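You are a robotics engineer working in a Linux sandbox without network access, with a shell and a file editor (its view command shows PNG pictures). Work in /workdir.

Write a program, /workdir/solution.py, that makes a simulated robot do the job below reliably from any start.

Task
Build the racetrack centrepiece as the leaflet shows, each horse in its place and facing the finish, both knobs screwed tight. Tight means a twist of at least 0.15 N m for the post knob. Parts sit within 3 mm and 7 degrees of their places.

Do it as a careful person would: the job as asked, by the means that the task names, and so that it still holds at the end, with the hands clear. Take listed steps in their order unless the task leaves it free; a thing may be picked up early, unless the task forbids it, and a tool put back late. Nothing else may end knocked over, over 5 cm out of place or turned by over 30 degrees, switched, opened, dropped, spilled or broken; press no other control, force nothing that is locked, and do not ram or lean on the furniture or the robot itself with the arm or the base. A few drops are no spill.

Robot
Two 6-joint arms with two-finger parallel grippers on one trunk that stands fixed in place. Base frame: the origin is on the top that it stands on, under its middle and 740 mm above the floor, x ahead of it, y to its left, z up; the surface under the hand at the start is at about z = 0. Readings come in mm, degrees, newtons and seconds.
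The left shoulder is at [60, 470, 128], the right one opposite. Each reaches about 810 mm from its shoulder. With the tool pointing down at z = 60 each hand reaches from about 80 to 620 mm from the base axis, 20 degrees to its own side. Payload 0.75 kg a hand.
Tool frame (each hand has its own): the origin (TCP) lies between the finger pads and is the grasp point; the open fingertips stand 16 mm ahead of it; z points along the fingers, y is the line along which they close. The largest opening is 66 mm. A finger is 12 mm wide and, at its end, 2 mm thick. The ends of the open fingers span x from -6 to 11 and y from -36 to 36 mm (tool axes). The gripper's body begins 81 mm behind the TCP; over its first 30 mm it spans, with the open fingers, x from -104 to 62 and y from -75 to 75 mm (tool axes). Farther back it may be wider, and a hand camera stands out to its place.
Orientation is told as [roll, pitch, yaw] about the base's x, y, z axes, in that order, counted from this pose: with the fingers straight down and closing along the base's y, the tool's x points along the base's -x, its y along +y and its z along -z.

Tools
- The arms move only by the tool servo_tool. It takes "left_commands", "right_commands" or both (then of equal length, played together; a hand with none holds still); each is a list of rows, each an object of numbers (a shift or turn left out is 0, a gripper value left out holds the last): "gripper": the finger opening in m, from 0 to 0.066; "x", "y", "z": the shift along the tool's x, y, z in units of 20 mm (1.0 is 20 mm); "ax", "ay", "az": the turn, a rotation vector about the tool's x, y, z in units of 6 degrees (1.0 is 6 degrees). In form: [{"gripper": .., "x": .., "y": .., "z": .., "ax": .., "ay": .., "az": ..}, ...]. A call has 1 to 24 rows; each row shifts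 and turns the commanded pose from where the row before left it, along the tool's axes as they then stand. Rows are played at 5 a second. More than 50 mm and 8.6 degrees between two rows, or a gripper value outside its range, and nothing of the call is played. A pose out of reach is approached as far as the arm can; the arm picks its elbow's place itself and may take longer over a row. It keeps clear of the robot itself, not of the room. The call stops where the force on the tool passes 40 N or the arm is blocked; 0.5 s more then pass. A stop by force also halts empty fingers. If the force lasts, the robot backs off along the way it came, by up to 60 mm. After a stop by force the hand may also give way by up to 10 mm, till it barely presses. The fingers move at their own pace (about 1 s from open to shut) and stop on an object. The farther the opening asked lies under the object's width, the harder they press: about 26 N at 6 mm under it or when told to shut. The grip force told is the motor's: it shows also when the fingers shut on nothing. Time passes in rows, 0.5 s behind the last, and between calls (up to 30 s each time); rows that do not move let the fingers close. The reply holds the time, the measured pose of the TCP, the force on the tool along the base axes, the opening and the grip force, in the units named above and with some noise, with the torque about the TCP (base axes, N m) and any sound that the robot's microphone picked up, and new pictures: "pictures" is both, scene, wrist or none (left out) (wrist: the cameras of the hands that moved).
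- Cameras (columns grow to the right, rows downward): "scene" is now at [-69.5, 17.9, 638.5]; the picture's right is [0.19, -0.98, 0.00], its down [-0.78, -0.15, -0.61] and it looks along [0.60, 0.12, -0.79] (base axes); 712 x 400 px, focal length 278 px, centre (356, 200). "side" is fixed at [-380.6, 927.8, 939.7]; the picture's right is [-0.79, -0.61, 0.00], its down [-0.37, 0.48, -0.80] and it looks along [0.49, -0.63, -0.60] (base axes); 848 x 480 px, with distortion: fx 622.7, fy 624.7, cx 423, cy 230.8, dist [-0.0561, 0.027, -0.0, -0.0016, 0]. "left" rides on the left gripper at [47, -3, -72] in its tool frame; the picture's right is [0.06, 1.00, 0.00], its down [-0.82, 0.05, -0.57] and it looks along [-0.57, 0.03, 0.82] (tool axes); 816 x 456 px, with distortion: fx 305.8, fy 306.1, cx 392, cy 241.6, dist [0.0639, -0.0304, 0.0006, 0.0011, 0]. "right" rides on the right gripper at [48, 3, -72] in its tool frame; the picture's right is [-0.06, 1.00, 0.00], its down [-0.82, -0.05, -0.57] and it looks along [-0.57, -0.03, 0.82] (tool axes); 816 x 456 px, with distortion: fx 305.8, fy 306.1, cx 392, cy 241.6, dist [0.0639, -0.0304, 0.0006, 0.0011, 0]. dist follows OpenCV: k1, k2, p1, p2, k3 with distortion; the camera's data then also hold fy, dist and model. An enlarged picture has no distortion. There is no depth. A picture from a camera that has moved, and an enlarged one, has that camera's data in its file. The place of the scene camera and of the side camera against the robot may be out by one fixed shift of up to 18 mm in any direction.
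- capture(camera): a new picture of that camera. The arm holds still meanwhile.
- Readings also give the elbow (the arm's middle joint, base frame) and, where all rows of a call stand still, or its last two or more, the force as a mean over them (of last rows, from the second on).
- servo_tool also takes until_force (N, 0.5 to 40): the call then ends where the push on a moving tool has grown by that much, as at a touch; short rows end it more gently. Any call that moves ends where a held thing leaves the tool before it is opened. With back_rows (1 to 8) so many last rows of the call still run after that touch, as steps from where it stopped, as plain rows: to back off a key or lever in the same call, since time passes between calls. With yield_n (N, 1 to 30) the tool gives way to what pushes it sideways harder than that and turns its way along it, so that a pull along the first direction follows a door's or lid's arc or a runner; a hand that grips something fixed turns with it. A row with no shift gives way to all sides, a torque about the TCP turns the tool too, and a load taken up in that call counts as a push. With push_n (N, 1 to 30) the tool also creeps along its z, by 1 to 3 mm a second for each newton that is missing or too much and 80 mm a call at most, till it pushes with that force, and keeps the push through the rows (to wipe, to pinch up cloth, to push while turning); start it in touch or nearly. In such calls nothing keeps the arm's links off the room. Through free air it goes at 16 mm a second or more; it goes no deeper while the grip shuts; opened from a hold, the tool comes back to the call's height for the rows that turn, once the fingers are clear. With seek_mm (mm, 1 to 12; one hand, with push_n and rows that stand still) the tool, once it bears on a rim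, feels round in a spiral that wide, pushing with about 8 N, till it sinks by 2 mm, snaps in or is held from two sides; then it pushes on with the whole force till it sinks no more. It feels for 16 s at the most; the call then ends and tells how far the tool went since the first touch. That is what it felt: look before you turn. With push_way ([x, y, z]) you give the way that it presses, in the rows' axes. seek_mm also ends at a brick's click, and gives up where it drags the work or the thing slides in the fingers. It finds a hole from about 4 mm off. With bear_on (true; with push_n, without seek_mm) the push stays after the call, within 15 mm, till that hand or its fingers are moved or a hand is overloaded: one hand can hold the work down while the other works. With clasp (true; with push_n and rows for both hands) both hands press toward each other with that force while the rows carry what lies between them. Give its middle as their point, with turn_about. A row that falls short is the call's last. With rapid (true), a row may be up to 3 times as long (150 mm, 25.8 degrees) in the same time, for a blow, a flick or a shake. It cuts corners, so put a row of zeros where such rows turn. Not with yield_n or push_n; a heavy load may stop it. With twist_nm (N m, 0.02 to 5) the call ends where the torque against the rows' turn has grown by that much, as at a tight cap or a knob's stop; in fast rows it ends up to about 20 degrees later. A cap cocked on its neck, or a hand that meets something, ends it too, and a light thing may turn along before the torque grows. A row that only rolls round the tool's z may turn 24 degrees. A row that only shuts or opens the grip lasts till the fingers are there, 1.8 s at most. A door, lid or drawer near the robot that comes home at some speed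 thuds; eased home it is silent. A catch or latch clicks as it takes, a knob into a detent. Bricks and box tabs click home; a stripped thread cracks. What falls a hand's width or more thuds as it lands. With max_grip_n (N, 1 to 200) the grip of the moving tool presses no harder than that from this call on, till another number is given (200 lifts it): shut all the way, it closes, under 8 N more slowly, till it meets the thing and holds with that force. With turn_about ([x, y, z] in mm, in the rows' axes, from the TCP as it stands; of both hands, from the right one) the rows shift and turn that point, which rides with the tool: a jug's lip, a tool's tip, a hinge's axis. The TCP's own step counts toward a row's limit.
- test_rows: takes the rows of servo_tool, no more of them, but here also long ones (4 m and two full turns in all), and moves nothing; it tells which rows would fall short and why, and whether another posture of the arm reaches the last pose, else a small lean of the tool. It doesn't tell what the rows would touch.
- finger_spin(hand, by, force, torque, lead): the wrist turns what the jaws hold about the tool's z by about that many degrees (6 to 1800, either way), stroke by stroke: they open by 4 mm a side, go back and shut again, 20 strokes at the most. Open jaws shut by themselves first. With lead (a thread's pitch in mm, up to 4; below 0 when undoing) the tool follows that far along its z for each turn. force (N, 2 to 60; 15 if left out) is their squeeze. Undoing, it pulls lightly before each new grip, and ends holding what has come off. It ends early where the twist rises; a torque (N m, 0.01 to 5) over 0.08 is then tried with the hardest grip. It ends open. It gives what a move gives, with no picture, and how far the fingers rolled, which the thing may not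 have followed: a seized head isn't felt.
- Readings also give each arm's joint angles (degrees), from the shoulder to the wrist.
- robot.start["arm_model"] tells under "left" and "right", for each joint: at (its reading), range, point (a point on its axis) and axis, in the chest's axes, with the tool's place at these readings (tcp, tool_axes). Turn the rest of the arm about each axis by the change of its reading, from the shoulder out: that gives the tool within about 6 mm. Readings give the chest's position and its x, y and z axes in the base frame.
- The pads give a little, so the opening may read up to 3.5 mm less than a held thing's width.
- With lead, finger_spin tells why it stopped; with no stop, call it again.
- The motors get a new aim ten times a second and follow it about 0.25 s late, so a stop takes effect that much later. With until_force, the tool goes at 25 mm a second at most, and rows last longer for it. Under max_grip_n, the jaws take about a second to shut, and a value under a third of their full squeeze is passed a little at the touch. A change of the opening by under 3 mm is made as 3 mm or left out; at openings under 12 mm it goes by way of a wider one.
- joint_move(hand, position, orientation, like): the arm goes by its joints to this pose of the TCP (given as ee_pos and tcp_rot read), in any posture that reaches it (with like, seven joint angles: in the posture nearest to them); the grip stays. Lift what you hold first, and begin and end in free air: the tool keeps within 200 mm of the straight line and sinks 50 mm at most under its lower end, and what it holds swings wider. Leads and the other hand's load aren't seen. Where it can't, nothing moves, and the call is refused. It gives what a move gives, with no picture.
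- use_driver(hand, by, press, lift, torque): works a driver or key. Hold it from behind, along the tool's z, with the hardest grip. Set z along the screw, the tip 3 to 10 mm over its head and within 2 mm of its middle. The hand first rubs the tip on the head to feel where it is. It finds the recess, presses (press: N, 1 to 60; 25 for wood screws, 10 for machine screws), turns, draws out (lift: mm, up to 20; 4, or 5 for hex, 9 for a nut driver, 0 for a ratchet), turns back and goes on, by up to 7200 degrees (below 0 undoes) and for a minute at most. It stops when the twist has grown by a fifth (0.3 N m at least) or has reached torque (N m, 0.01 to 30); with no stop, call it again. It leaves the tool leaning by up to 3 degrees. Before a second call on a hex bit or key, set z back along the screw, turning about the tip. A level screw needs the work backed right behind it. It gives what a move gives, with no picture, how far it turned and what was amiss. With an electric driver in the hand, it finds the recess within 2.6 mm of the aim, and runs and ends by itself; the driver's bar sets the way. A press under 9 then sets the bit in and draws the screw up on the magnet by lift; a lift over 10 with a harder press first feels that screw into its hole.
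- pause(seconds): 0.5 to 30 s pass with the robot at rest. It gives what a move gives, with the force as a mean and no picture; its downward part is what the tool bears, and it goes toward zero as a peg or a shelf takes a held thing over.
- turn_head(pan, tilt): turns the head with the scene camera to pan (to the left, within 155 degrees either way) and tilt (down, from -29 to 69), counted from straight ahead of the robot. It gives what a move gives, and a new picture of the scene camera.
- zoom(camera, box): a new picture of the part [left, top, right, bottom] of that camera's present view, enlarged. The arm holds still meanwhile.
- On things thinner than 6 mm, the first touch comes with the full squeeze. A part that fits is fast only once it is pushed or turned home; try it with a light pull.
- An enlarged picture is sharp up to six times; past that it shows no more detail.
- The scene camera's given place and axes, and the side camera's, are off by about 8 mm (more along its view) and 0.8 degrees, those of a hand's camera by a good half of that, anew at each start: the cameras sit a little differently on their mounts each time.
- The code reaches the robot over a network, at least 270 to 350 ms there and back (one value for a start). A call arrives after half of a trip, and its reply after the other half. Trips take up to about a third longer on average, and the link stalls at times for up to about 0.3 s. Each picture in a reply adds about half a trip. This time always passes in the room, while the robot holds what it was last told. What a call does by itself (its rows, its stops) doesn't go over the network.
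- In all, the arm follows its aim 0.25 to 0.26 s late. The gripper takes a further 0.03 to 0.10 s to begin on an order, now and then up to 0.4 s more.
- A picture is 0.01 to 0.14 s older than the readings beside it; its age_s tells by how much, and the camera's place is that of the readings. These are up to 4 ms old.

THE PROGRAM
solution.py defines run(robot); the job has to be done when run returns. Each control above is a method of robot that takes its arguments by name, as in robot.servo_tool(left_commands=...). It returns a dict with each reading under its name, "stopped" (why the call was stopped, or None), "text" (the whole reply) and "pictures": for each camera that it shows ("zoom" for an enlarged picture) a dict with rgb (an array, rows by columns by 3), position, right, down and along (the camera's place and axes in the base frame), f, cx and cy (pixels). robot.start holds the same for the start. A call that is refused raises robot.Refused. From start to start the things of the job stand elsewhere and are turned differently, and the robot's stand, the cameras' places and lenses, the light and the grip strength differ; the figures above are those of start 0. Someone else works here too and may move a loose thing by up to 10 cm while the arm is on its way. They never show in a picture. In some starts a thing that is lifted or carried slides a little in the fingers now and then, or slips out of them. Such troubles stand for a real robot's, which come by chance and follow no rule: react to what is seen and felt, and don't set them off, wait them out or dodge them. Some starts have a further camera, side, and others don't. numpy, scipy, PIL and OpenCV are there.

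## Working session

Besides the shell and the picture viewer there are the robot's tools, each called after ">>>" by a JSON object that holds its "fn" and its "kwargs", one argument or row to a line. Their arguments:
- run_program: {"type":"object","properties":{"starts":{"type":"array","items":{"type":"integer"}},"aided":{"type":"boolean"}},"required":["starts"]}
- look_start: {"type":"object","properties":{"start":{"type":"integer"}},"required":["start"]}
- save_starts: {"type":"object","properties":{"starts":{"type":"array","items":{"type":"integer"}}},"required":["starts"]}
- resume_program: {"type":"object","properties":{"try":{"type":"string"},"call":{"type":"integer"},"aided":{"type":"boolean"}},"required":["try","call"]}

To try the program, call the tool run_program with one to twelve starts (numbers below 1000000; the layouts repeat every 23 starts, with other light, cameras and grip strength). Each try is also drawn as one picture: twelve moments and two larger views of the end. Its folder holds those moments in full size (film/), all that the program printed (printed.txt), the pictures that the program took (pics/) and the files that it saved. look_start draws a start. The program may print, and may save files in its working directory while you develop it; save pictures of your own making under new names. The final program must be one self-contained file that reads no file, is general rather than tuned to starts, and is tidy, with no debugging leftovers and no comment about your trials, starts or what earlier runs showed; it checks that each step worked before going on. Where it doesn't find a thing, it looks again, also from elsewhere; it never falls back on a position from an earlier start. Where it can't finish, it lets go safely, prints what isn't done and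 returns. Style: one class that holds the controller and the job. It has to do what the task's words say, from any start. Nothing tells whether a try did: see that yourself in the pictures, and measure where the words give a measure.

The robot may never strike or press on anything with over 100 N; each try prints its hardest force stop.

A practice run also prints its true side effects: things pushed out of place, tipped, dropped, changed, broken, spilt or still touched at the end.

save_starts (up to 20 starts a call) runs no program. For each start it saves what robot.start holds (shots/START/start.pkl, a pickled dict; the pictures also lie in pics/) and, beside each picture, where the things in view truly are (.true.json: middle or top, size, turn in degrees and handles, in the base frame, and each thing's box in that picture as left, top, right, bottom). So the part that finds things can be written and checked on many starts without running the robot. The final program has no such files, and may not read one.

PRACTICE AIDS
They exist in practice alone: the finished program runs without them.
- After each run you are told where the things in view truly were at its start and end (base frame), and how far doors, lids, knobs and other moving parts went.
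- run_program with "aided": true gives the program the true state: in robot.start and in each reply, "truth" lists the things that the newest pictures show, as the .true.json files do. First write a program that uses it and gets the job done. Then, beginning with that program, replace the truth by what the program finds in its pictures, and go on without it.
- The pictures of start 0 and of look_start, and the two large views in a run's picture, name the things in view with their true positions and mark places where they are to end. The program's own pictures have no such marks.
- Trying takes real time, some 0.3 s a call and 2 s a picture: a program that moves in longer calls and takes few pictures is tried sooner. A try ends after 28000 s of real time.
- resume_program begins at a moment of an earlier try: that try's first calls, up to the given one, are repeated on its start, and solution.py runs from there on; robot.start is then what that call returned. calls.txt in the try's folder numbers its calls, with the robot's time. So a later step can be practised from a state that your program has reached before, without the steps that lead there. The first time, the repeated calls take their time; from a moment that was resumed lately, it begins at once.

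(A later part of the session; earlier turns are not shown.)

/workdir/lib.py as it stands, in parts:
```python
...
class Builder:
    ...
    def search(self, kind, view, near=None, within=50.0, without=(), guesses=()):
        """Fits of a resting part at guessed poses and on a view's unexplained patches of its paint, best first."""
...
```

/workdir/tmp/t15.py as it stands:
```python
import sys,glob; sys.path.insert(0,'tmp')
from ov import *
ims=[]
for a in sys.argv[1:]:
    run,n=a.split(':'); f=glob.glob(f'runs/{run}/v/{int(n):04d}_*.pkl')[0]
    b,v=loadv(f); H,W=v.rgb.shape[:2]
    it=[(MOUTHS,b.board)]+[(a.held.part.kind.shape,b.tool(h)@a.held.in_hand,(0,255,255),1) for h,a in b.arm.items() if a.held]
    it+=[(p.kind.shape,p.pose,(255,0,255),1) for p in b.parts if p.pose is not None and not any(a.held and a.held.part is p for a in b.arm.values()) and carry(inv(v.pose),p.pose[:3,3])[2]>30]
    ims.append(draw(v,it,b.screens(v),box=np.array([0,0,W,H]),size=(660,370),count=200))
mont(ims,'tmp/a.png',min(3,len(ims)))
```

View /workdir/tmp/a.png

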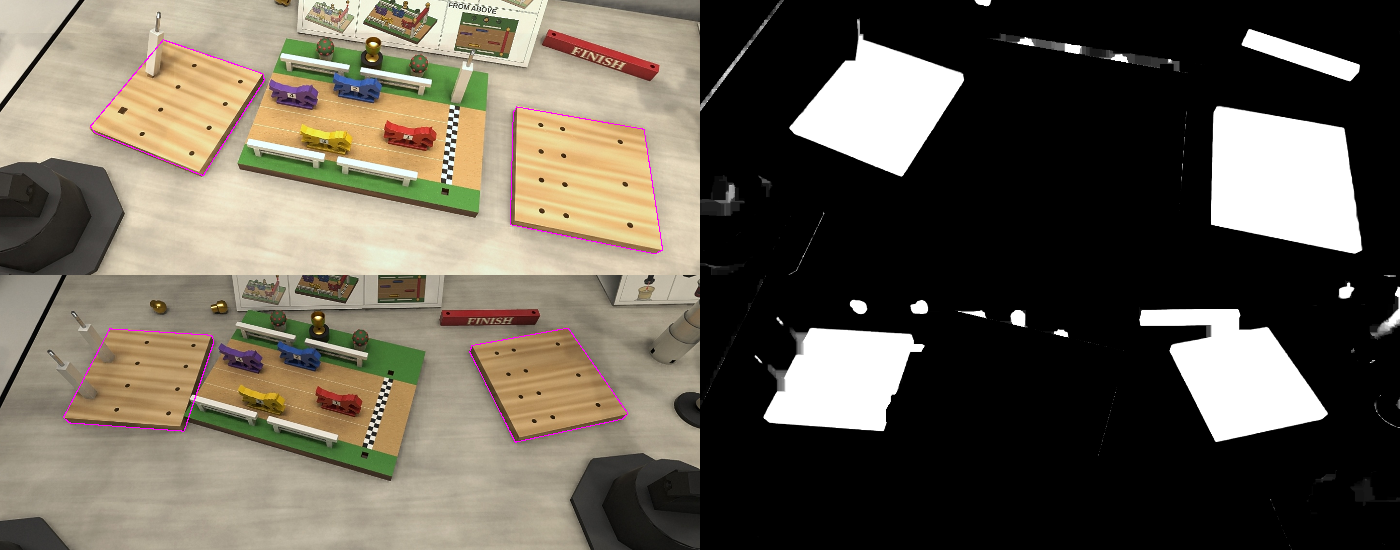

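```bash
cd /workdir && f() { awk "/\[$2\] (PICK|MOVE)/,/\[$3\]/" runs/033_start$1/log.txt | grep -v -E "settle|error|stands|board" | sed -E 's/ +/ /g; s/\[ /[/g; s/ \]/]/g; s/([0-9]\.[0-9])[0-9]+([] ])/\1\2/g' | sed -E 's/^( held.*\]) \[[^]]*\]$/\1/' | cut -c1-130; }; f 12 571 770; echo; f 36 542 600; echo; f 45 569 642
```

```text
[571] PICK banner right slant 4 width 18 skew 0 cost 0.2 at [545.2 -335.4 -2.7] t 852.2
 look banner 0.9 0.7 [3.4 3.2 0.8 0. 0. -0.0]
 grip 17.4 of 18
 held 0.4 [(170, 0.38)] [-0.2 0.2 -2.1 0.3 -1.3 0.6]
[578] MOVE right cost 0.1 goal t 865.4
 held 0.4 [(160, 0.4), (122, 0.49), (239, 0.51)] [7.7 -0.0 -0.9 0.0 1.4 0.0]
 [584] OFF miss 9.1 height 49.9 [-9.0 -0.6 47.7 -0.1 1.4 -0.2]
 dip [0.4 0.3 31.5] [0.6, 1.4, 4.1]
 held 0.4 [(156, 0.4), (123, 0.39), (238, 0.54)] [3.9 0.2 -0.1 -0.6 3.4 -0.3]
[590] TROUBLE the banner is upside down
[596] MOVE right cost 9.3 handover t 888.8
 held 0.4 [(144, 0.42)] [7.0 -0.0 -0.6 -0.1 -0.5 -0.2]
 taker 0.8 [(170, 0.87)] [-2.7 -0.8 -1.5 -0.4 0.1 -0.0] [0.7 1.0 0.4 0.9 0.6 1.4]
 grip 17.0 of 18
 held 0.9 [(120, 0.96)] [-0.5 0.1 0.6 0.0 0.2 0.0]
[612] MOVE left cost 3.2 goal t 925.3
 held 0.5 [(120, 0.84), (79, 0.09), (213, 0.58)] [0.7 0.0 -1.6 -0.1 -0.2 -0.1]
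 [619] OFF miss 1.7 height 48.6 [-1.1 -1.2 47.9 -0.2 0.5 -0.1]
 dip [-0.0 0.7 32.5] [0.6, -13.3, 3.3]
 held 0.4 [(121, 0.73), (80, 0.07), (210, 0.61)] [-0.3 0.1 -2.5 -0.6 -3.5 -0.4]
 [627] OFF miss 1.9 height 35.9 [-1.6 0.1 29.9 -1.3 4.0 -0.1]
 dip [-0.1 -1.0 33.6] [0.5, -7.3, 4.2]
 held 0.5 [(127, 0.87), (98, 0.14), (208, 0.59)] [0.3 -0.0 2.2 0.0 -2.0 -0.0]
 [636] OFF miss 1.0 height 36.3 [-0.1 -0.8 33.6 -0.0 1.8 0.1]
 dip [0.7 0.0 29.8] [-1.1, 5.5, 1.2]
 held 0.5 [(137, 0.86), (90, 0.1), (202, 0.62)] [-3.9 -0.1 -6.2 0.2 -6.2 0.4]
 held 0.5 [(137, 0.87), (83, 0.17), (200, 0.63)] [-3.6 -0.0 -5.5 0.1 0.0 0.1]
[645] TROUBLE the banner is upside down
[651] MOVE left cost 6.2 handover t 975.8
 held 0.8 [(120, 0.89)] [-0.8 0.0 0.5 0.0 0.0 0.0]
 taker 0.5 [(158, 0.56)] [5.1 0.3 -0.5 0.0 -0.0 0.0] [1.0 0.8 2.1 0.7 0.9 1.4]
 grip 17.3 of 18
 held 0.7 [(115, 0.74)] [3.7 2.1 9.9 -2.0 16.7 -1.3]
 held 0.7 [(113, 0.74)] [-0.1 0.1 0.9 0. -0.4 -0.]
[664] MOVE right cost 1.7 goal t 1006.8
 held 0.5 [(151, 0.48), (77, 0.5), (220, 0.64)] [-11.5 -1.7 -8.2 1.5 -10.9 1.2]
 held 0.5 [(155, 0.5), (77, 0.49), (220, 0.64)] [-0.1 -0.0 0.0 -0.0 -0.0 0.1]
 [670] OFF miss 13.0 height 69.7 [11.6 -0.2 53.9 -1.3 -10.6 -1.3]
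 dip [-0.3 1.5 32.6] [0.1, 1.8, 3.1]
 held 0.5 [(155, 0.49), (92, 0.47), (236, 0.6)] [-0.4 0.0 0.7 -0.6 1.6 0.6]
 [676] OFF miss 1.7 height 35.7 [-0.6 0.8 33.3 1.2 1.6 -0.4]
 dip [-0.8 -0.8 29.2] [-1.1, -3.6, 1.1]
 held 0.4 [(149, 0.47), (96, 0.39), (233, 0.6)] [7.6 -0.1 -3.6 0.5 3.6 0.1]
 held 0.4 [(144, 0.49), (101, 0.4), (233, 0.63)] [4.3 0.0 -2.1 0.0 -0.0 -0.0]
 [682] OFF miss 10.3 height 36.3 [-9.9 -0.8 31.0 -0.5 3.6 -0.4]
 dip [-0.7 0.6 30.8] [1.0, 1.1, 3.8]
 held 0.5 [(137, 0.52), (98, 0.41), (232, 0.63)] [7.1 0.0 -3.8 0.1 2.5 -0.2]
 [689] OFF miss 9.7 height 36.0 [-9.5 -0.0 32.1 -0.1 2.6 0.2]
 dip [-0.1 1.1 32.3] [0.1, 1.1, 3.2]
 held 0.5 [(117, 0.47), (105, 0.56), (229, 0.67)] [8.2 -0.0 -6.5 -0.4 0.9 -1.0]
 held 0.5 [(108, 0.49), (111, 0.56), (229, 0.7)] [4.8 -0.0 -2.8 -0.0 -0.0 0.0]
[696] TROUBLE the banner is upside down
[702] MOVE right cost 8.6 handover t 1058.8
 held 0.6 [(76, 0.6)] [9.4 0.6 0.4 -0.2 4.8 -0.2]
 held 0.6 [(75, 0.61)] [0.2 0.0 -0.3 -0.0 0.0 -0.0]
 taker 0.7 [(177, 0.83)] [-2.5 -0.9 -6.0 0.4 -1.9 -0.5] [0.5 1.1 0.4 1.0 0.3 1.4]
 grip 17.0 of 18
 held 0.9 [(122, 0.98)] [-0.8 0.0 0.8 0.2 -2.2 -0.0]
[717] MOVE left cost 3.8 goal t 1092.4
 held 0.8 [(122, 0.82), (78, 0.55), (207, 0.95)] [-8.4 0.0 -11.3 0.1 -0.7 -0.1]
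 held 0.8 [(121, 0.82), (78, 0.55), (207, 0.95)] [-0.0 -0.0 -0.0 -0.0 0. -0.0]
[725] TROUBLE the banner is upside down
[731] MOVE left cost 6.5 handover t 1113.2
 held 0.9 [(117, 0.97)] [-0.9 0.0 0.8 -0.2 0.4 0.1]
 taker 0.9 [(162, 0.94)] [0.6 -0.1 0.9 -0.0 0.4 0.0] [1.0 0.7 1.8 0.6 0.8 1.4]
 grip 17.0 of 18
 held 0.9 [(135, 0.96)] [-0.4 0.1 -0.0 0.1 -0.2 -0.0]
[744] MOVE right cost 0.9 goal t 1144.8
 held 0.8 [(136, 0.8), (135, 0.62), (237, 0.94)] [1.4 0.1 -1.4 -0.3 -0.1 0.4]
 [750] OFF miss 1.6 height 49.0 [-1.2 -0.5 48.9 0.2 0.0 -0.3]
 dip [-0.1 0.5 32.2] [1.2, 3.4, 0.3]
 held 0.8 [(134, 0.89), (134, 0.59), (237, 0.97)] [-0.1 0.1 0.4 -0.9 0.0 0.1]
 [756] OFF miss 1.2 height 31.6 [-0.5 0.9 31.5 0.8 0.0 0.1]
 push [1.2 2.5 0.6] [0.4, 3.9, 12.7]
 held 0.8 [(128, 0.92), (116, 0.77), (226, 0.94)] [0.1 -0.4 -0. 1. 0.4 -0.7]
 [760] OFF miss 2.1 height 1.3 [0.8 1.5 1.1 -0.8 -0.1 0.2]
 press 8 5 [0.1 0.2 -0.2] [-0.3, -0.3, 13.5]
 held 0.8 [(131, 0.9), (116, 0.79), (226, 0.94)] [-0.1 -0.1 0.2 0.3 0.0 -0.1]
 [765] OFF miss 2.1 height 1.2 [0.7 1.4 1.0 -1.1 -0.1 0.3]
 press 12 5 [0.2 0.5 -1.7] [0.5, 2.2, 21.5]
 held 0.8 [(134, 0.86), (115, 0.75), (222, 0.97)] [0.2 0.5 -2.3 -1.6 0.2 0.8]
 [770] OFF miss 2.8 height 1.1 [0.8 2.5 1.1 0.7 -0. 0.1]

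[542] PICK banner right slant 15 width 18 skew 0 cost 0.6 at [668.6 -395.5 -1.3] t 840.7
 look banner 0.9 0.7 [2.7 -0.4 -1.3 0. 0. 0.2]
 grip 17.1 of 18
 held 0.9 [(175, 0.94)] [-0.4 -0.1 -1.0 0.2 0.1 0.0]
[551] MOVE right cost 0.3 goal t 861.0
 held 0.8 [(183, 0.91), (102, 0.73), (236, 0.96)] [0.8 0.0 -1.0 -0.2 0.2 0.2]
 [557] OFF miss 1.0 height 48.6 [0.4 -0.6 48.2 -0.2 -0.2 -0.1]
 dip [0.8 0.3 31.1] [0.6, 0.4, 1.6]
 held 0.9 [(180, 0.94), (102, 0.77), (237, 0.95)] [0.1 0.0 0.2 -0.0 -0.0 0.0]
 [563] OFF miss 1.2 height 30.4 [-0.8 0.2 30.4 0.0 0.0 -0.4]
 push [6.9 3.3 18.1] [1.6, 1.4, 23.0]
 held 0.7 [(186, 0.76), (96, 0.52), (219, 0.91)] [1.4 -0.3 -9.8 2.1 2.5 -0.7]
 held 0.7 [(186, 0.77), (96, 0.54), (219, 0.9)] [0.0 -0.0 -0.0 0.2 0. -0.0]
 [567] OFF miss 3.5 height 27.5 [-2.4 -2.1 27.1 0.5 0.3 0.3]
 dip [-0.5 -0.1 31.4] [0.9, 1.0, 1.2]
 held 0.7 [(188, 0.64), (95, 0.59), (218, 0.9)] [-1.8 -0.0 -0.0 0.0 -0.6 0.1]
 [573] OFF miss 1.4 height 33.3 [-1.2 0.4 32.2 -0.1 0.7 -0.1]
 push [6.2 4.2 20.3] [0.8, 0.5, 21.5]
 held 0.8 [(158, 0.86), (85, 0.55), (207, 0.95)] [-1.3 0.5 -6.3 0.5 3.0 -0.9]
 [577] OFF miss 7.2 height 27.5 [-5.5 -3.2 27.3 -1.1 0.0 0.9]
 dip [1.3 0.9 35.6] [1.9, 0.4, 9.2]
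 held 0.6 [(182, 0.51), (81, 0.58), (205, 0.85)] [-2.2 -0.9 -0.5 0.4 0.0 -0.3]
 [583] OFF miss 3.2 height 37.6 [-3.1 -0.2 36.7 0.0 0.6 0.3]
 dip [-0.2 0.6 31.5] [0.8, 0.8, 2.7]
 held 0.8 [(178, 0.82), (81, 0.77), (205, 0.87)] [-0.6 0.7 1.1 -0.4 0.6 0.2]
 [589] OFF miss 1.6 height 31.1 [-1.1 -0.9 30.4 -0.6 -0.4 0.1]
 push [4.9 4.2 18.3] [-0.4, 0.2, 20.1]
 held 0.8 [(105, 0.9), (94, 0.77), (196, 0.78)] [-3.4 0.2 -7.6 1.4 2.5 0.7]
 [593] OFF miss 6.9 height 26.9 [-5.7 -3.1 26.9 -0.8 -0.0 -0.5]
[594] TROUBLE the banner has shifted in the fingers
[600] MOVE right cost 9.5 handover t 930.7

[569] PICK banner right slant 8 width 18 skew 0 cost 0.2 at [624.3 -416.7 -1.0] t 860.8
 look banner 0.9 0.7 [0.0 0.0 0.1 0. 0. 0.1]
 grip 17.0 of 18
 held 0.9 [(172, 0.96)] [-0.2 -0.0 -1.8 -0.0 -0.0 -0.0]
[578] MOVE right cost 0.1 goal t 880.7
 held 0.9 [(175, 0.94), (111, 0.77), (238, 0.96)] [0.9 0.0 -0.2 -0.4 0.1 0.1]
 [584] OFF miss 1.6 height 47.7 [1.4 0.6 46.9 -0.3 -0.5 -0.0]
 dip [-0.0 -0.2 30.7] [1.8, 0.7, 2.7]
 held 0.9 [(175, 0.96), (110, 0.77), (237, 0.94)] [0.1 -0.0 -0.0 -0.0 -0.0 -0.]
 [589] OFF miss 0.3 height 30.8 [-0.0 0.1 30.7 0.1 0.0 0.1]
 push [1.3 4. 16.0] [-3.9, 0.1, 24.2]
 held 0.8 [(173, 0.92), (106, 0.75), (226, 0.91)] [0.8 -0.0 -4.3 1.3 -3.1 -0.4]
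 [593] OFF miss 4.4 height 27.3 [-0.9 -3.8 20.3 0.0 4.7 0.3]
 dip [0.8 -0.0 30.4] [1.0, 1.2, 1.7]
 held 0.9 [(184, 0.96), (112, 0.78), (227, 0.95)] [-0.3 0.0 0.2 -0.4 -0.0 0.3]
 [601] OFF miss 1.3 height 30.1 [-1.1 0.2 30.1 -0.2 -0.0 -0.3]
 push [1.6 3.8 15.1] [-1.2, -0.5, 20.6]
 held 0.8 [(181, 0.84), (108, 0.73), (223, 0.89)] [0.9 -0.6 -5.5 1.0 -2.5 -0.6]
 [605] OFF miss 3.6 height 27.5 [-0.9 -2.5 20.5 -0.4 4.7 0.7]
 dip [-1.1 -0.9 31.4] [1.8, 0.3, 3.1]
 held 0.8 [(183, 0.93), (112, 0.78), (224, 0.9)] [-0.3 0.7 0.4 -1.3 1.2 0.5]
 [614] OFF miss 0.9 height 32.7 [0.4 0.0 30.8 -1.4 -1.2 -0.5]
 push [7.5 2.0 12.1] [7.0, 3.1, 21.9]
 held 0.7 [(174, 0.87), (105, 0.59), (213, 0.87)] [2.3 -0.4 -2.0 1.9 10.5 -0.2]
 held 0.7 [(174, 0.89), (105, 0.61), (213, 0.86)] [0.0 -0.0 0.0 0.2 0.0 -0.0]
 [618] OFF miss 5.4 height 26.8 [-4.5 -0.7 14.4 0.8 -8.3 0.0]
 dip [2.4 1.2 35.2] [1.7, 1.2, 8.9]
 held 0.7 [(188, 0.82), (97, 0.64), (218, 0.86)] [-1.7 -0.0 -0.5 -0.1 0.3 0.0]
 [624] OFF miss 4.2 height 36.4 [-4.2 -0.6 36.0 -0.3 0.2 -0.0]
 dip [-0.5 0.7 29.6] [1.2, 1.3, 3.0]
 held 0.8 [(189, 0.9), (96, 0.74), (218, 0.89)] [-1.1 0.2 0.7 -0.3 0.3 0.0]
 [631] OFF miss 1.6 height 30.0 [-1.2 -1.0 29.1 -0.2 -0.5 -0.0]
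 push [6.2 3.7 16.1] [2.4, 1.0, 19.5]
 held 0.7 [(110, 0.8), (87, 0.54), (204, 0.9)] [0.5 0.1 -11.4 2.2 2.1 -0.4]
 held 0.7 [(111, 0.82), (86, 0.56), (204, 0.89)] [0.0 -0.1 -0.0 0.2 0.0 -0.0]
 [635] OFF miss 3.9 height 27.2 [-2.5 -2.9 27.0 0.7 0.1 -0.1]
[636] TROUBLE the banner has shifted in the fingers
[642] MOVE right cost 2.5 goal t 971.0
```

```bash
cd /workdir && cat > tmp/t112.py <<'EOF'
import glob,re,sys,numpy as np
# banner insertion sequences
name0=sys.argv[1]
for f in sorted(sum([glob.glob(f'runs/{g}*/log.txt') for g in sys.argv[2:]],[])):
    name=None; seq=[]
    for l in open(f):
        m=re.search(r'PICK (.*) (left|right) slant (\d+)',l)
        if m: name=m[1]
        if name!=name0: continue
        if 'MOVE' in l: seq.append(l.split()[2][0].upper()+('h' if 'handover' in l else ''))
        m=re.search(r'OFF miss ([\d.]+) height ([-\d.]+) \[(.*)\]',l)
        if m and float(m[2])<44: v=np.array(m[3].split(),float); seq.append('h%.0f(%.1f,%.1f)'%(float(m[2]),v[0],v[1]) if float(m[2])>3 else 'h%.0f'%float(m[2]))
        m=re.search(r'push \[([^]]*)\]',l)
        if m: v=np.array(m[1].split(),float); seq.append('P(%.0f,%.0f)'%tuple(v[:2]))
        if l.startswith('  press'): seq.append('p')
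        if 'TROUBLE' in l: seq.append('!')
        if l.startswith('  put'): name=None
    if seq: print(f[6:-8].replace('start',''),' '.join(seq)[:170])
EOF
python3 tmp/t112.py banner 026 031 032 033; ls runs/033_start12/v | awk -F_ '$1>=571 && $1<=600' | tr '\n' ' '; rm -f tmp/a.png; python3 tmp/t15.py 033_start12:574 033_start12:578 033_start12:583 033_start45:590 033_start45:591 033_start45:593 2>&1 | tail -1;  ls runs/033_start45/v | awk -F_ '$1>=584 && $1<=600' | tr '\n' ' '
```

```text
26_23 R h37(-0.2,-0.1) h32(0.0,0.4) P(1,1) h7(0.4,1.1) p h6(0.0,0.8) p h1
26_34 R h29(-0.4,-0.8) P(1,1) h1 p h2 p h1 p h1
26_47 R h31(-0.2,-0.9) P(-1,0) h1 p h1
26_49 R L h29(-0.1,-0.9) P(1,0) h2 p h1
26_51 R h31(-0.0,-0.7) P(1,1) h1
26_52 R h29(-0.6,1.5) P(0,0) h1
26_56 R h31(0.4,-0.2) P(1,1) h1 p h1 p h1 p h1
31_101 R h31(-0.0,0.2) P(1,4) h27(0.4,3.3) h32(0.4,-1.0) P(1,1) h1 p h1 p h1
31_102 R h31(-0.5,-0.1) P(2,0) h1 p h1
31_92 R h33(0.8,-0.0) P(4,4) h27(1.6,3.9) h31(0.5,0.0) P(-0,1) h1
31_93 R h31(0.7,0.0) P(-0,1) h1 p h1
31_94 R h41(-1.1,1.2) h40(-0.5,-0.1) h31(0.1,-0.4) P(8,2) h27(4.5,0.7) h38(2.8,0.6) h36(0.3,0.7) h32(1.1,-0.8) P(1,1) h1
31_95 R L h34(0.5,0.3) h33(0.3,-0.1) P(-0,0) h1
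31_96 R h30(0.7,0.7) P(0,-0) h1
31_97 R h31(1.2,0.0) P(2,3) h27(1.3,1.9) p h27(1.1,1.7) p h27(1.1,1.1) p h27(1.1,0.9) R h32(-1.0,-0.1) P(0,0) h1
31_98 R h31(0.6,-0.2) P(1,-0) h1
31_99 R h31(-0.6,0.6) P(-0,0) h1 p h1
32_100 R h29(0.9,-0.1) P(1,4) h27(1.0,2.8) h31(-0.9,0.4) P(0,2) h2 p h2 h32(0.0,-0.6) P(0,0) h1
32_103 R h28(-1.2,0.1) P(8,0) h27(1.5,0.5) p h27(2.1,0.9) h36(5.4,0.4) h30(0.4,-0.3) P(-1,1) h1
32_13 R h30(-0.2,-0.3) P(8,3) h27(-3.9,-0.7) h36(-3.0,-1.2) h31(-1.3,0.0) P(8,5) h34(-7.0,-5.2) h27(-1.2,1.4) P(1,1) h2 p h2 p h1 p h1
32_14 R h31(0.5,-0.1) P(0,1) h1 p h1 p h1
32_15 R h34(-0.8,0.6) P(-0,4) h27(0.3,3.8) h32(0.1,-0.3) P(5,2) h32(2.1,1.2) p h29(0.7,-0.2) p h8(3.3,-0.9) h27(1.3,-1.5) P(1,4) h27(1.5,2.8) h31(1.2,0.6) P(2,6) h28(2.0,5.3) h
32_16 R h31(0.8,0.1) P(2,1) h1
32_17 R h30(0.3,-0.3) P(0,1) h1
32_19 R h30(0.8,-0.2) P(1,0) h1 p h1 p h1
32_20 R h30(0.3,0.4) P(1,1) h1 p h1 p h1 p h1
32_21 R h32(-0.0,0.3) P(1,2) h2 p h1 h31(0.2,-1.1) P(1,1) h1 p h1
33_12 R ! Rh L h36(-1.6,0.2) h36(-0.2,-0.8) ! Lh R h36(-0.7,0.9) h36(-10.0,-0.8) h36(-9.5,-0.1) ! Rh L ! Lh R h32(-0.6,0.9) P(1,3) h1 p h1 p h1
33_14 R h34(-0.1,0.3) P(1,0) h1
33_17 R ! R h29(-0.3,-0.9) P(0,-0) h1 p h1
33_18 R h30(-0.0,-0.5) P(1,0) h1
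33_22 R h31(0.2,0.4) P(1,1) h1 p h1
33_36 R h30(-0.8,0.3) P(7,3) h28(-2.4,-2.1) h33(-1.3,0.5) P(6,4) h28(-5.5,-3.3) h38(-3.2,-0.3) h31(-1.2,-1.0) P(5,4) h27(-5.7,-3.1) ! Rh Lh R h29(0.8,1.0) P(1,-0) h1 p h1
33_37 R h32(0.9,-0.3) P(-0,0) h1 p h1 p h1
33_38 R h32(0.5,0.3) P(0,-0) h1 p h1 p h1 p h1
33_39 R h32(0.6,0.6) P(1,1) h1
33_41 R h31(-0.3,0.5) P(1,-1) h9(0.6,-0.8) p h1
33_45 R h31(-0.0,0.2) P(1,4) h27(-0.9,-3.9) h30(-1.1,0.2) P(2,4) h28(-0.9,-2.5) h33(0.4,0.0) P(8,2) h27(-4.6,-0.8) h36(-4.2,-0.7) h30(-1.2,-1.0) P(6,4) h27(-2.5,-2.9) ! R h30(-
0571_zleft.pkl 0574_right.pkl 0578_right.pkl 0579_zscene.pkl 0582_right.pkl 0583_zscene.pkl 0584_zleft.pkl 0587_right.pkl 0588_zscene.pkl 0589_zleft.pkl 0593_zscene.pkl 0594_zscene.pkl 0595_zleft.pkl 0596_zright.pkl 0600_right.pkl IndexError: list index out of range
0584_zleft.pkl 0587_right.pkl 0588_zscene.pkl 0589_zleft.pkl 0591_right.pkl 0592_zscene.pkl 0593_zleft.pkl 0599_right.pkl 0600_zscene.pkl 
```

```bash
cd /workdir && rm -f tmp/a.png; python3 tmp/t15.py 033_start12:578 033_start12:583 033_start12:584 033_start45:584 033_start45:589 033_start45:593
```

```text
(no output)
```

View /workdir/tmp/a.png

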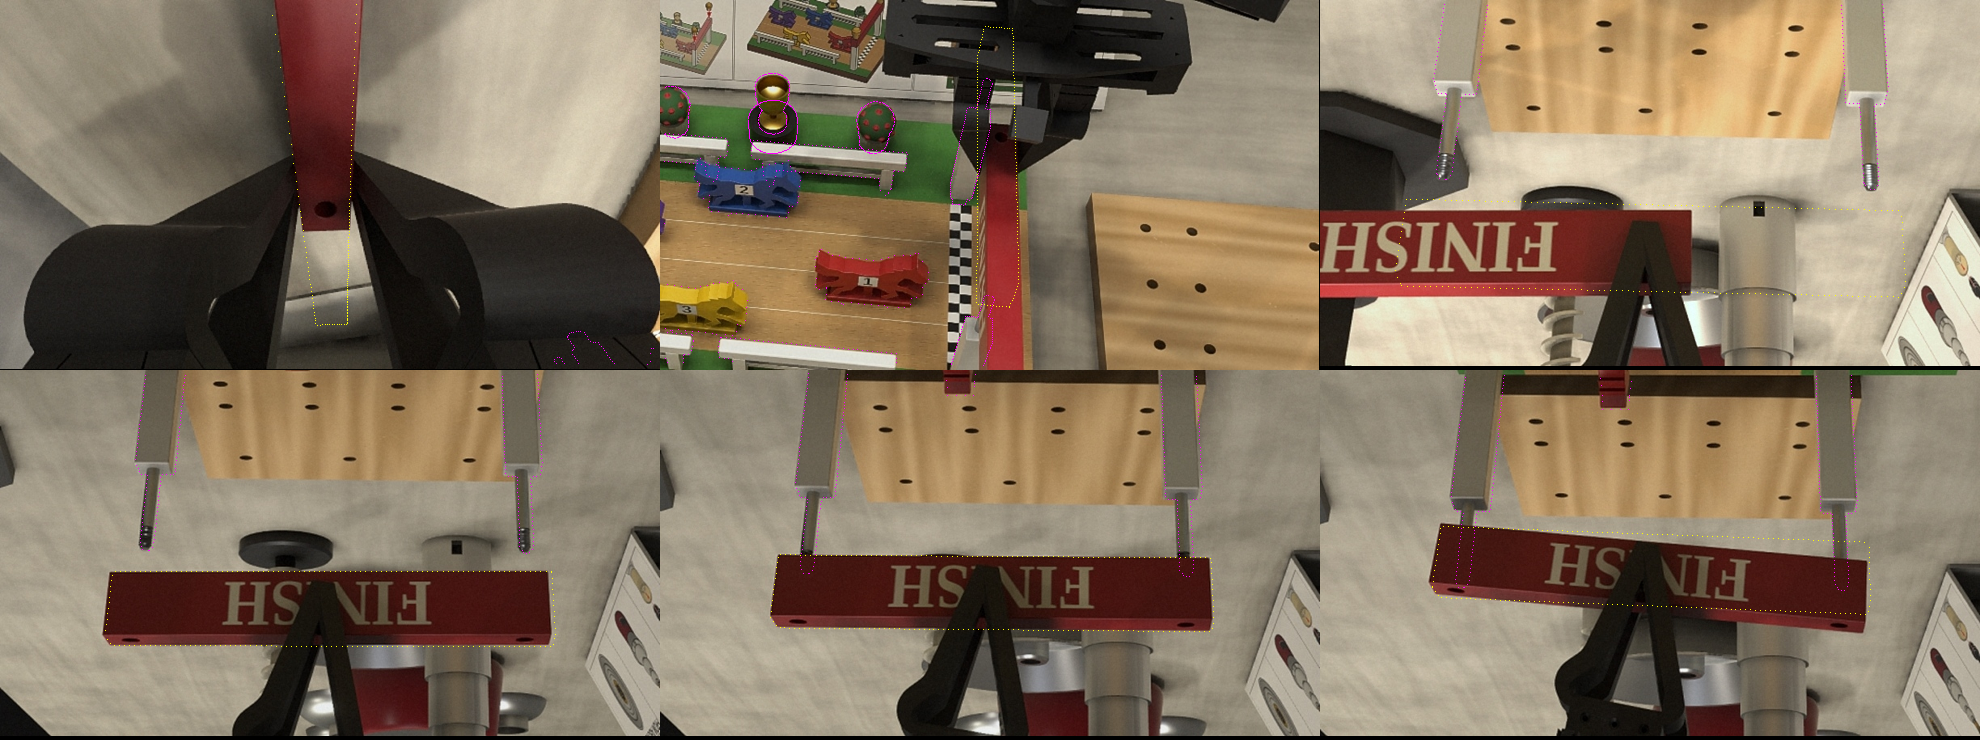

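```bash
cd /workdir && cat > tmp/t113.py <<'EOF'
import glob,re,sys,numpy as np,collections
np.set_printoptions(precision=1,suppress=True,linewidth=200)
D=collections.defaultdict(list); H=collections.defaultdict(list); J=[]
for f in sorted(sum([glob.glob(f'runs/{g}*/log.txt') for g in sys.argv[1:]],[])):
    name=None; last=None; n=0
    for l in open(f):
        m=re.search(r'PICK (.*) (left|right) slant (\d+)',l)
        if m: name=m[1].split()[-1]
        if 'MOVE' in l: n=0
        n+=l.startswith('  dip')
        m=re.search(r'OFF miss ([\d.]+) height ([-\d.]+) \[(.*)\]',l)
        if m:
            last=float(m[2])
            if name=='banner' and 25<last<28.4: J.append(last)
        m=re.search(r'  put ([\d.]+) \[.*\] \[(.*)\]',l)
        if m: D[name].append(np.r_[float(m[1])*10,np.array(m[2].split(),float)[:3],last or 0,n])
for k,v in D.items(): print(k,len(v),'med',np.median(v,0),'p5',np.percentile(v,5,axis=0),'p95',np.percentile(v,95,axis=0),'maxdips',np.max(v,0)[-1])
print(np.percentile(J,[0,25,50,75,100]))
EOF
python3 tmp/t113.py 031 032 033; sed -n '/^def make_kind/,/^KINDS\["fence/p' src/02_shapes.py | head -50
```

```text
horse 143 med [ 7.6 -0.2  0.1  0.1  0.3  1. ] p5 [ 6.7 -0.4 -0.3 -0.1  0.   1. ] p95 [8.3 0.3 0.5 0.5 0.7 2. ] maxdips 3.0
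fence 143 med [ 7.2 -0.1  0.3 -0.6 -0.3  1. ] p5 [ 6.6 -0.4 -0.8 -1.  -0.9  1. ] p95 [ 8.   0.4  1.4 -0.   1.2  2. ] maxdips 4.0
bush 87 med [ 7.1 -0.2  0.2  0.3  0.3  1. ] p5 [ 6.5 -2.6 -1.8 -0.1 -0.2  1. ] p95 [7.5 0.4 0.8 1.  1.  1. ] maxdips 8.0
podium 52 med [ 8.6 -0.   0.1 -0.   0.2  1. ] p5 [ 8.2 -3.2 -2.5 -0.2 -0.2  0.6] p95 [8.8 0.5 1.6 0.4 0.8 2. ] maxdips 2.0
trophy 33 med [ 7.1  0.1 -0.  -0.1  0.2  1. ] p5 [ 6.5 -0.5 -0.5 -0.3 -0.1  1. ] p95 [7.6 0.7 0.6 0.1 0.6 1. ] maxdips 2.0
post 71 med [ 7.8 -0.   0.1  0.6  0.6  1. ] p5 [ 6.6 -0.4 -0.5  0.1 -4.   1. ] p95 [8.4 0.3 0.5 1.1 1.2 4. ] maxdips 7.0
banner 33 med [8.5 0.1 0.1 1.  1.1 1. ] p5 [ 8.1 -0.8 -0.7  0.2  0.9  1. ] p95 [ 8.9  0.8  0.7  1.1 12.2  4.8] maxdips 6.0
knob 182 med [ 8.5 -0.1  0.1 -0.8  6.8  1. ] p5 [ 7.6 -1.1 -1.1 -3.8  1.   0. ] p95 [9.2 1.2 1.2 1.  7.1 2. ] maxdips 4.0
[26.8 26.9 27.1 27.4 28.4]
def make_kind(shape, paint, symmetry, sink=PEG, span=0, holds=(), edge_holds=(), rests=()):
    """A kind of part, whose frame stands on its seat, into which it sinks by so much at x = +-span.

    A hold is (x, z, width, depth of the fingertips); rests are the (axis, angle) turns by which it can lie,
    the usual one first."""
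    coloured = np.concatenate([points for points, coat in zip(shape.solids, shape.coats) if coat == shape.coats[0]])
    spots = np.random.default_rng(0).uniform(coloured.min(0), coloured.max(0), (900, 3))
    twists = frame(turn(2, np.arange(symmetry) * 360 / symmetry))
    grasps, widths = make_grasps(shape, holds, edge_holds, twists)
    foot = -shape.corners[:, 2].min()
    core = spots[depth_in(shape, spots)[:, np.array(shape.coats) == shape.coats[0]].min(1) < 0][:120]
    return Record(shape=shape, paint=paint, symmetry=twists, round=symmetry > 4, snug=symmetry > 4 and foot > 0, sink=sink, foot=foot,
                  feet=np.array([(-span, 0, -foot), (span, 0, -foot)]), grasps=grasps, widths=widths, holds=holds,
                  core=core, centre=core.mean(0), rests=[turn(axis, angle) for axis, angle in rests])


UPRIGHT = (0, 0)
KINDS = {colour + " horse": make_kind(
    horse_shape(colour), colour, 1, span=17, holds=[(0, 26, 13, 4), (14, 29, 13, 4), (-15, 28, 13, 4)],
    edge_holds=[(-2, 21, 42, 3), (-2, 21, 42, 1.5)], rests=[UPRIGHT, (0, 88.5), (0, -88.5), (1, 184.7)])
    for colour in ("purple", "yellow", "blue", "red")}
KINDS["fence"] = make_kind(
```

```bash
cd /workdir && grep -n -A7 '^KINDS\["knob"\]' src/02_shapes.py | cut -c1-200; grep -n "110\b\|\b84\b" src/*.py | cut -c1-150; sed -n '/^def depth_in/,/^$/p' src/02_shapes.py
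```

```text
199:KINDS["knob"] = make_kind(
200-    make_shape(("gold", lathe([(7.9, 10.8), (11.7, 14.3), (12.2, 24), (9.7, 28.4), (3.4, 31)])),
201-               ("gold", lathe([(7.9, 0), (7.9, 16)])), bore=3.3),
202-    "gold", 24, 10, holds=[(0, 20, 25, 6), (0, 3.5, 16, 4), (0, 22, 25, 4.5)],
203-    rests=[(1, 93), UPRIGHT, (1, 73), (1, 126), (1, 162), (1, 180)])
204-
205-
206-def swap_costs(kind, giver, width):
src/02_shapes.py:95:        block((26, 62), (-16, 16), (-104, -68)), block((-104, -55), (-22, 22), (-140, -84)),
src/02_shapes.py:192:    make_shape(("white", block((-8, 8), (-8, 8), (0, 84))), ("wood", block((-4.8, 4.8), (-4.8, 4.8), (-PEG, 0))),
src/02_shapes.py:193:               ("glossy", lathe([(3, 84), (3, 118), (1.6, 120)], sides=10))),
src/02_shapes.py:237:    ("banner", (0, 0, 84), 90), ("knob", (0, 85, 110), 0), ("knob", (0, -85, 110), 0)]
src/02_shapes.py:255:ARM_BASE = simple_shape("black", lathe([(110, 0), (110, 22)], sides=8), lathe([(72, 0), (66, 85)], sides=8),
src/03_vision.py:9:    "grass": ((110, 35), (0.3, 2), (0.15, 2)), "wood": ((30, 14), (0.32, 0.75), (0.2, 2)),
src/20_calib.py:184:                (100, 0, 230, 0, 0, 0), (60, 0, 150, 20, 0, 50), (10, -4, 130, 25, 40, 110), (40, 5, 140, 25, 90, 20),
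src/30_plan.py:134:            np.arange(0, 360, 30), (12, 30, 48), np.arange(0, 360, 45), (0, 50, 110)))
src/40_find.py:88:            trials = [(self.fit_resting(kind, pose, looks, 3.0, passes=2, count=110), handicap) for pose, handicap in group]
src/50_hold.py:179:        pitch, roll, yaw, *point = np.random.default_rng(0).uniform((-45, -35, -55, 170, -180, 110), (45, 35, 55, 430, 180, 340), (
src/60_move.py:160:        built = [part for part in self.parts if part.plugged and norm((part.pose[:3, 3] - near)[:2]) < 110]
def depth_in(shape, points):
    """For each point and each of a shape's solids, about how far the point lies outside; below 0 inside."""
    return np.maximum.reduceat(points @ shape.planes[:, :3].T + shape.planes[:, 3], shape.starts, 1)
```

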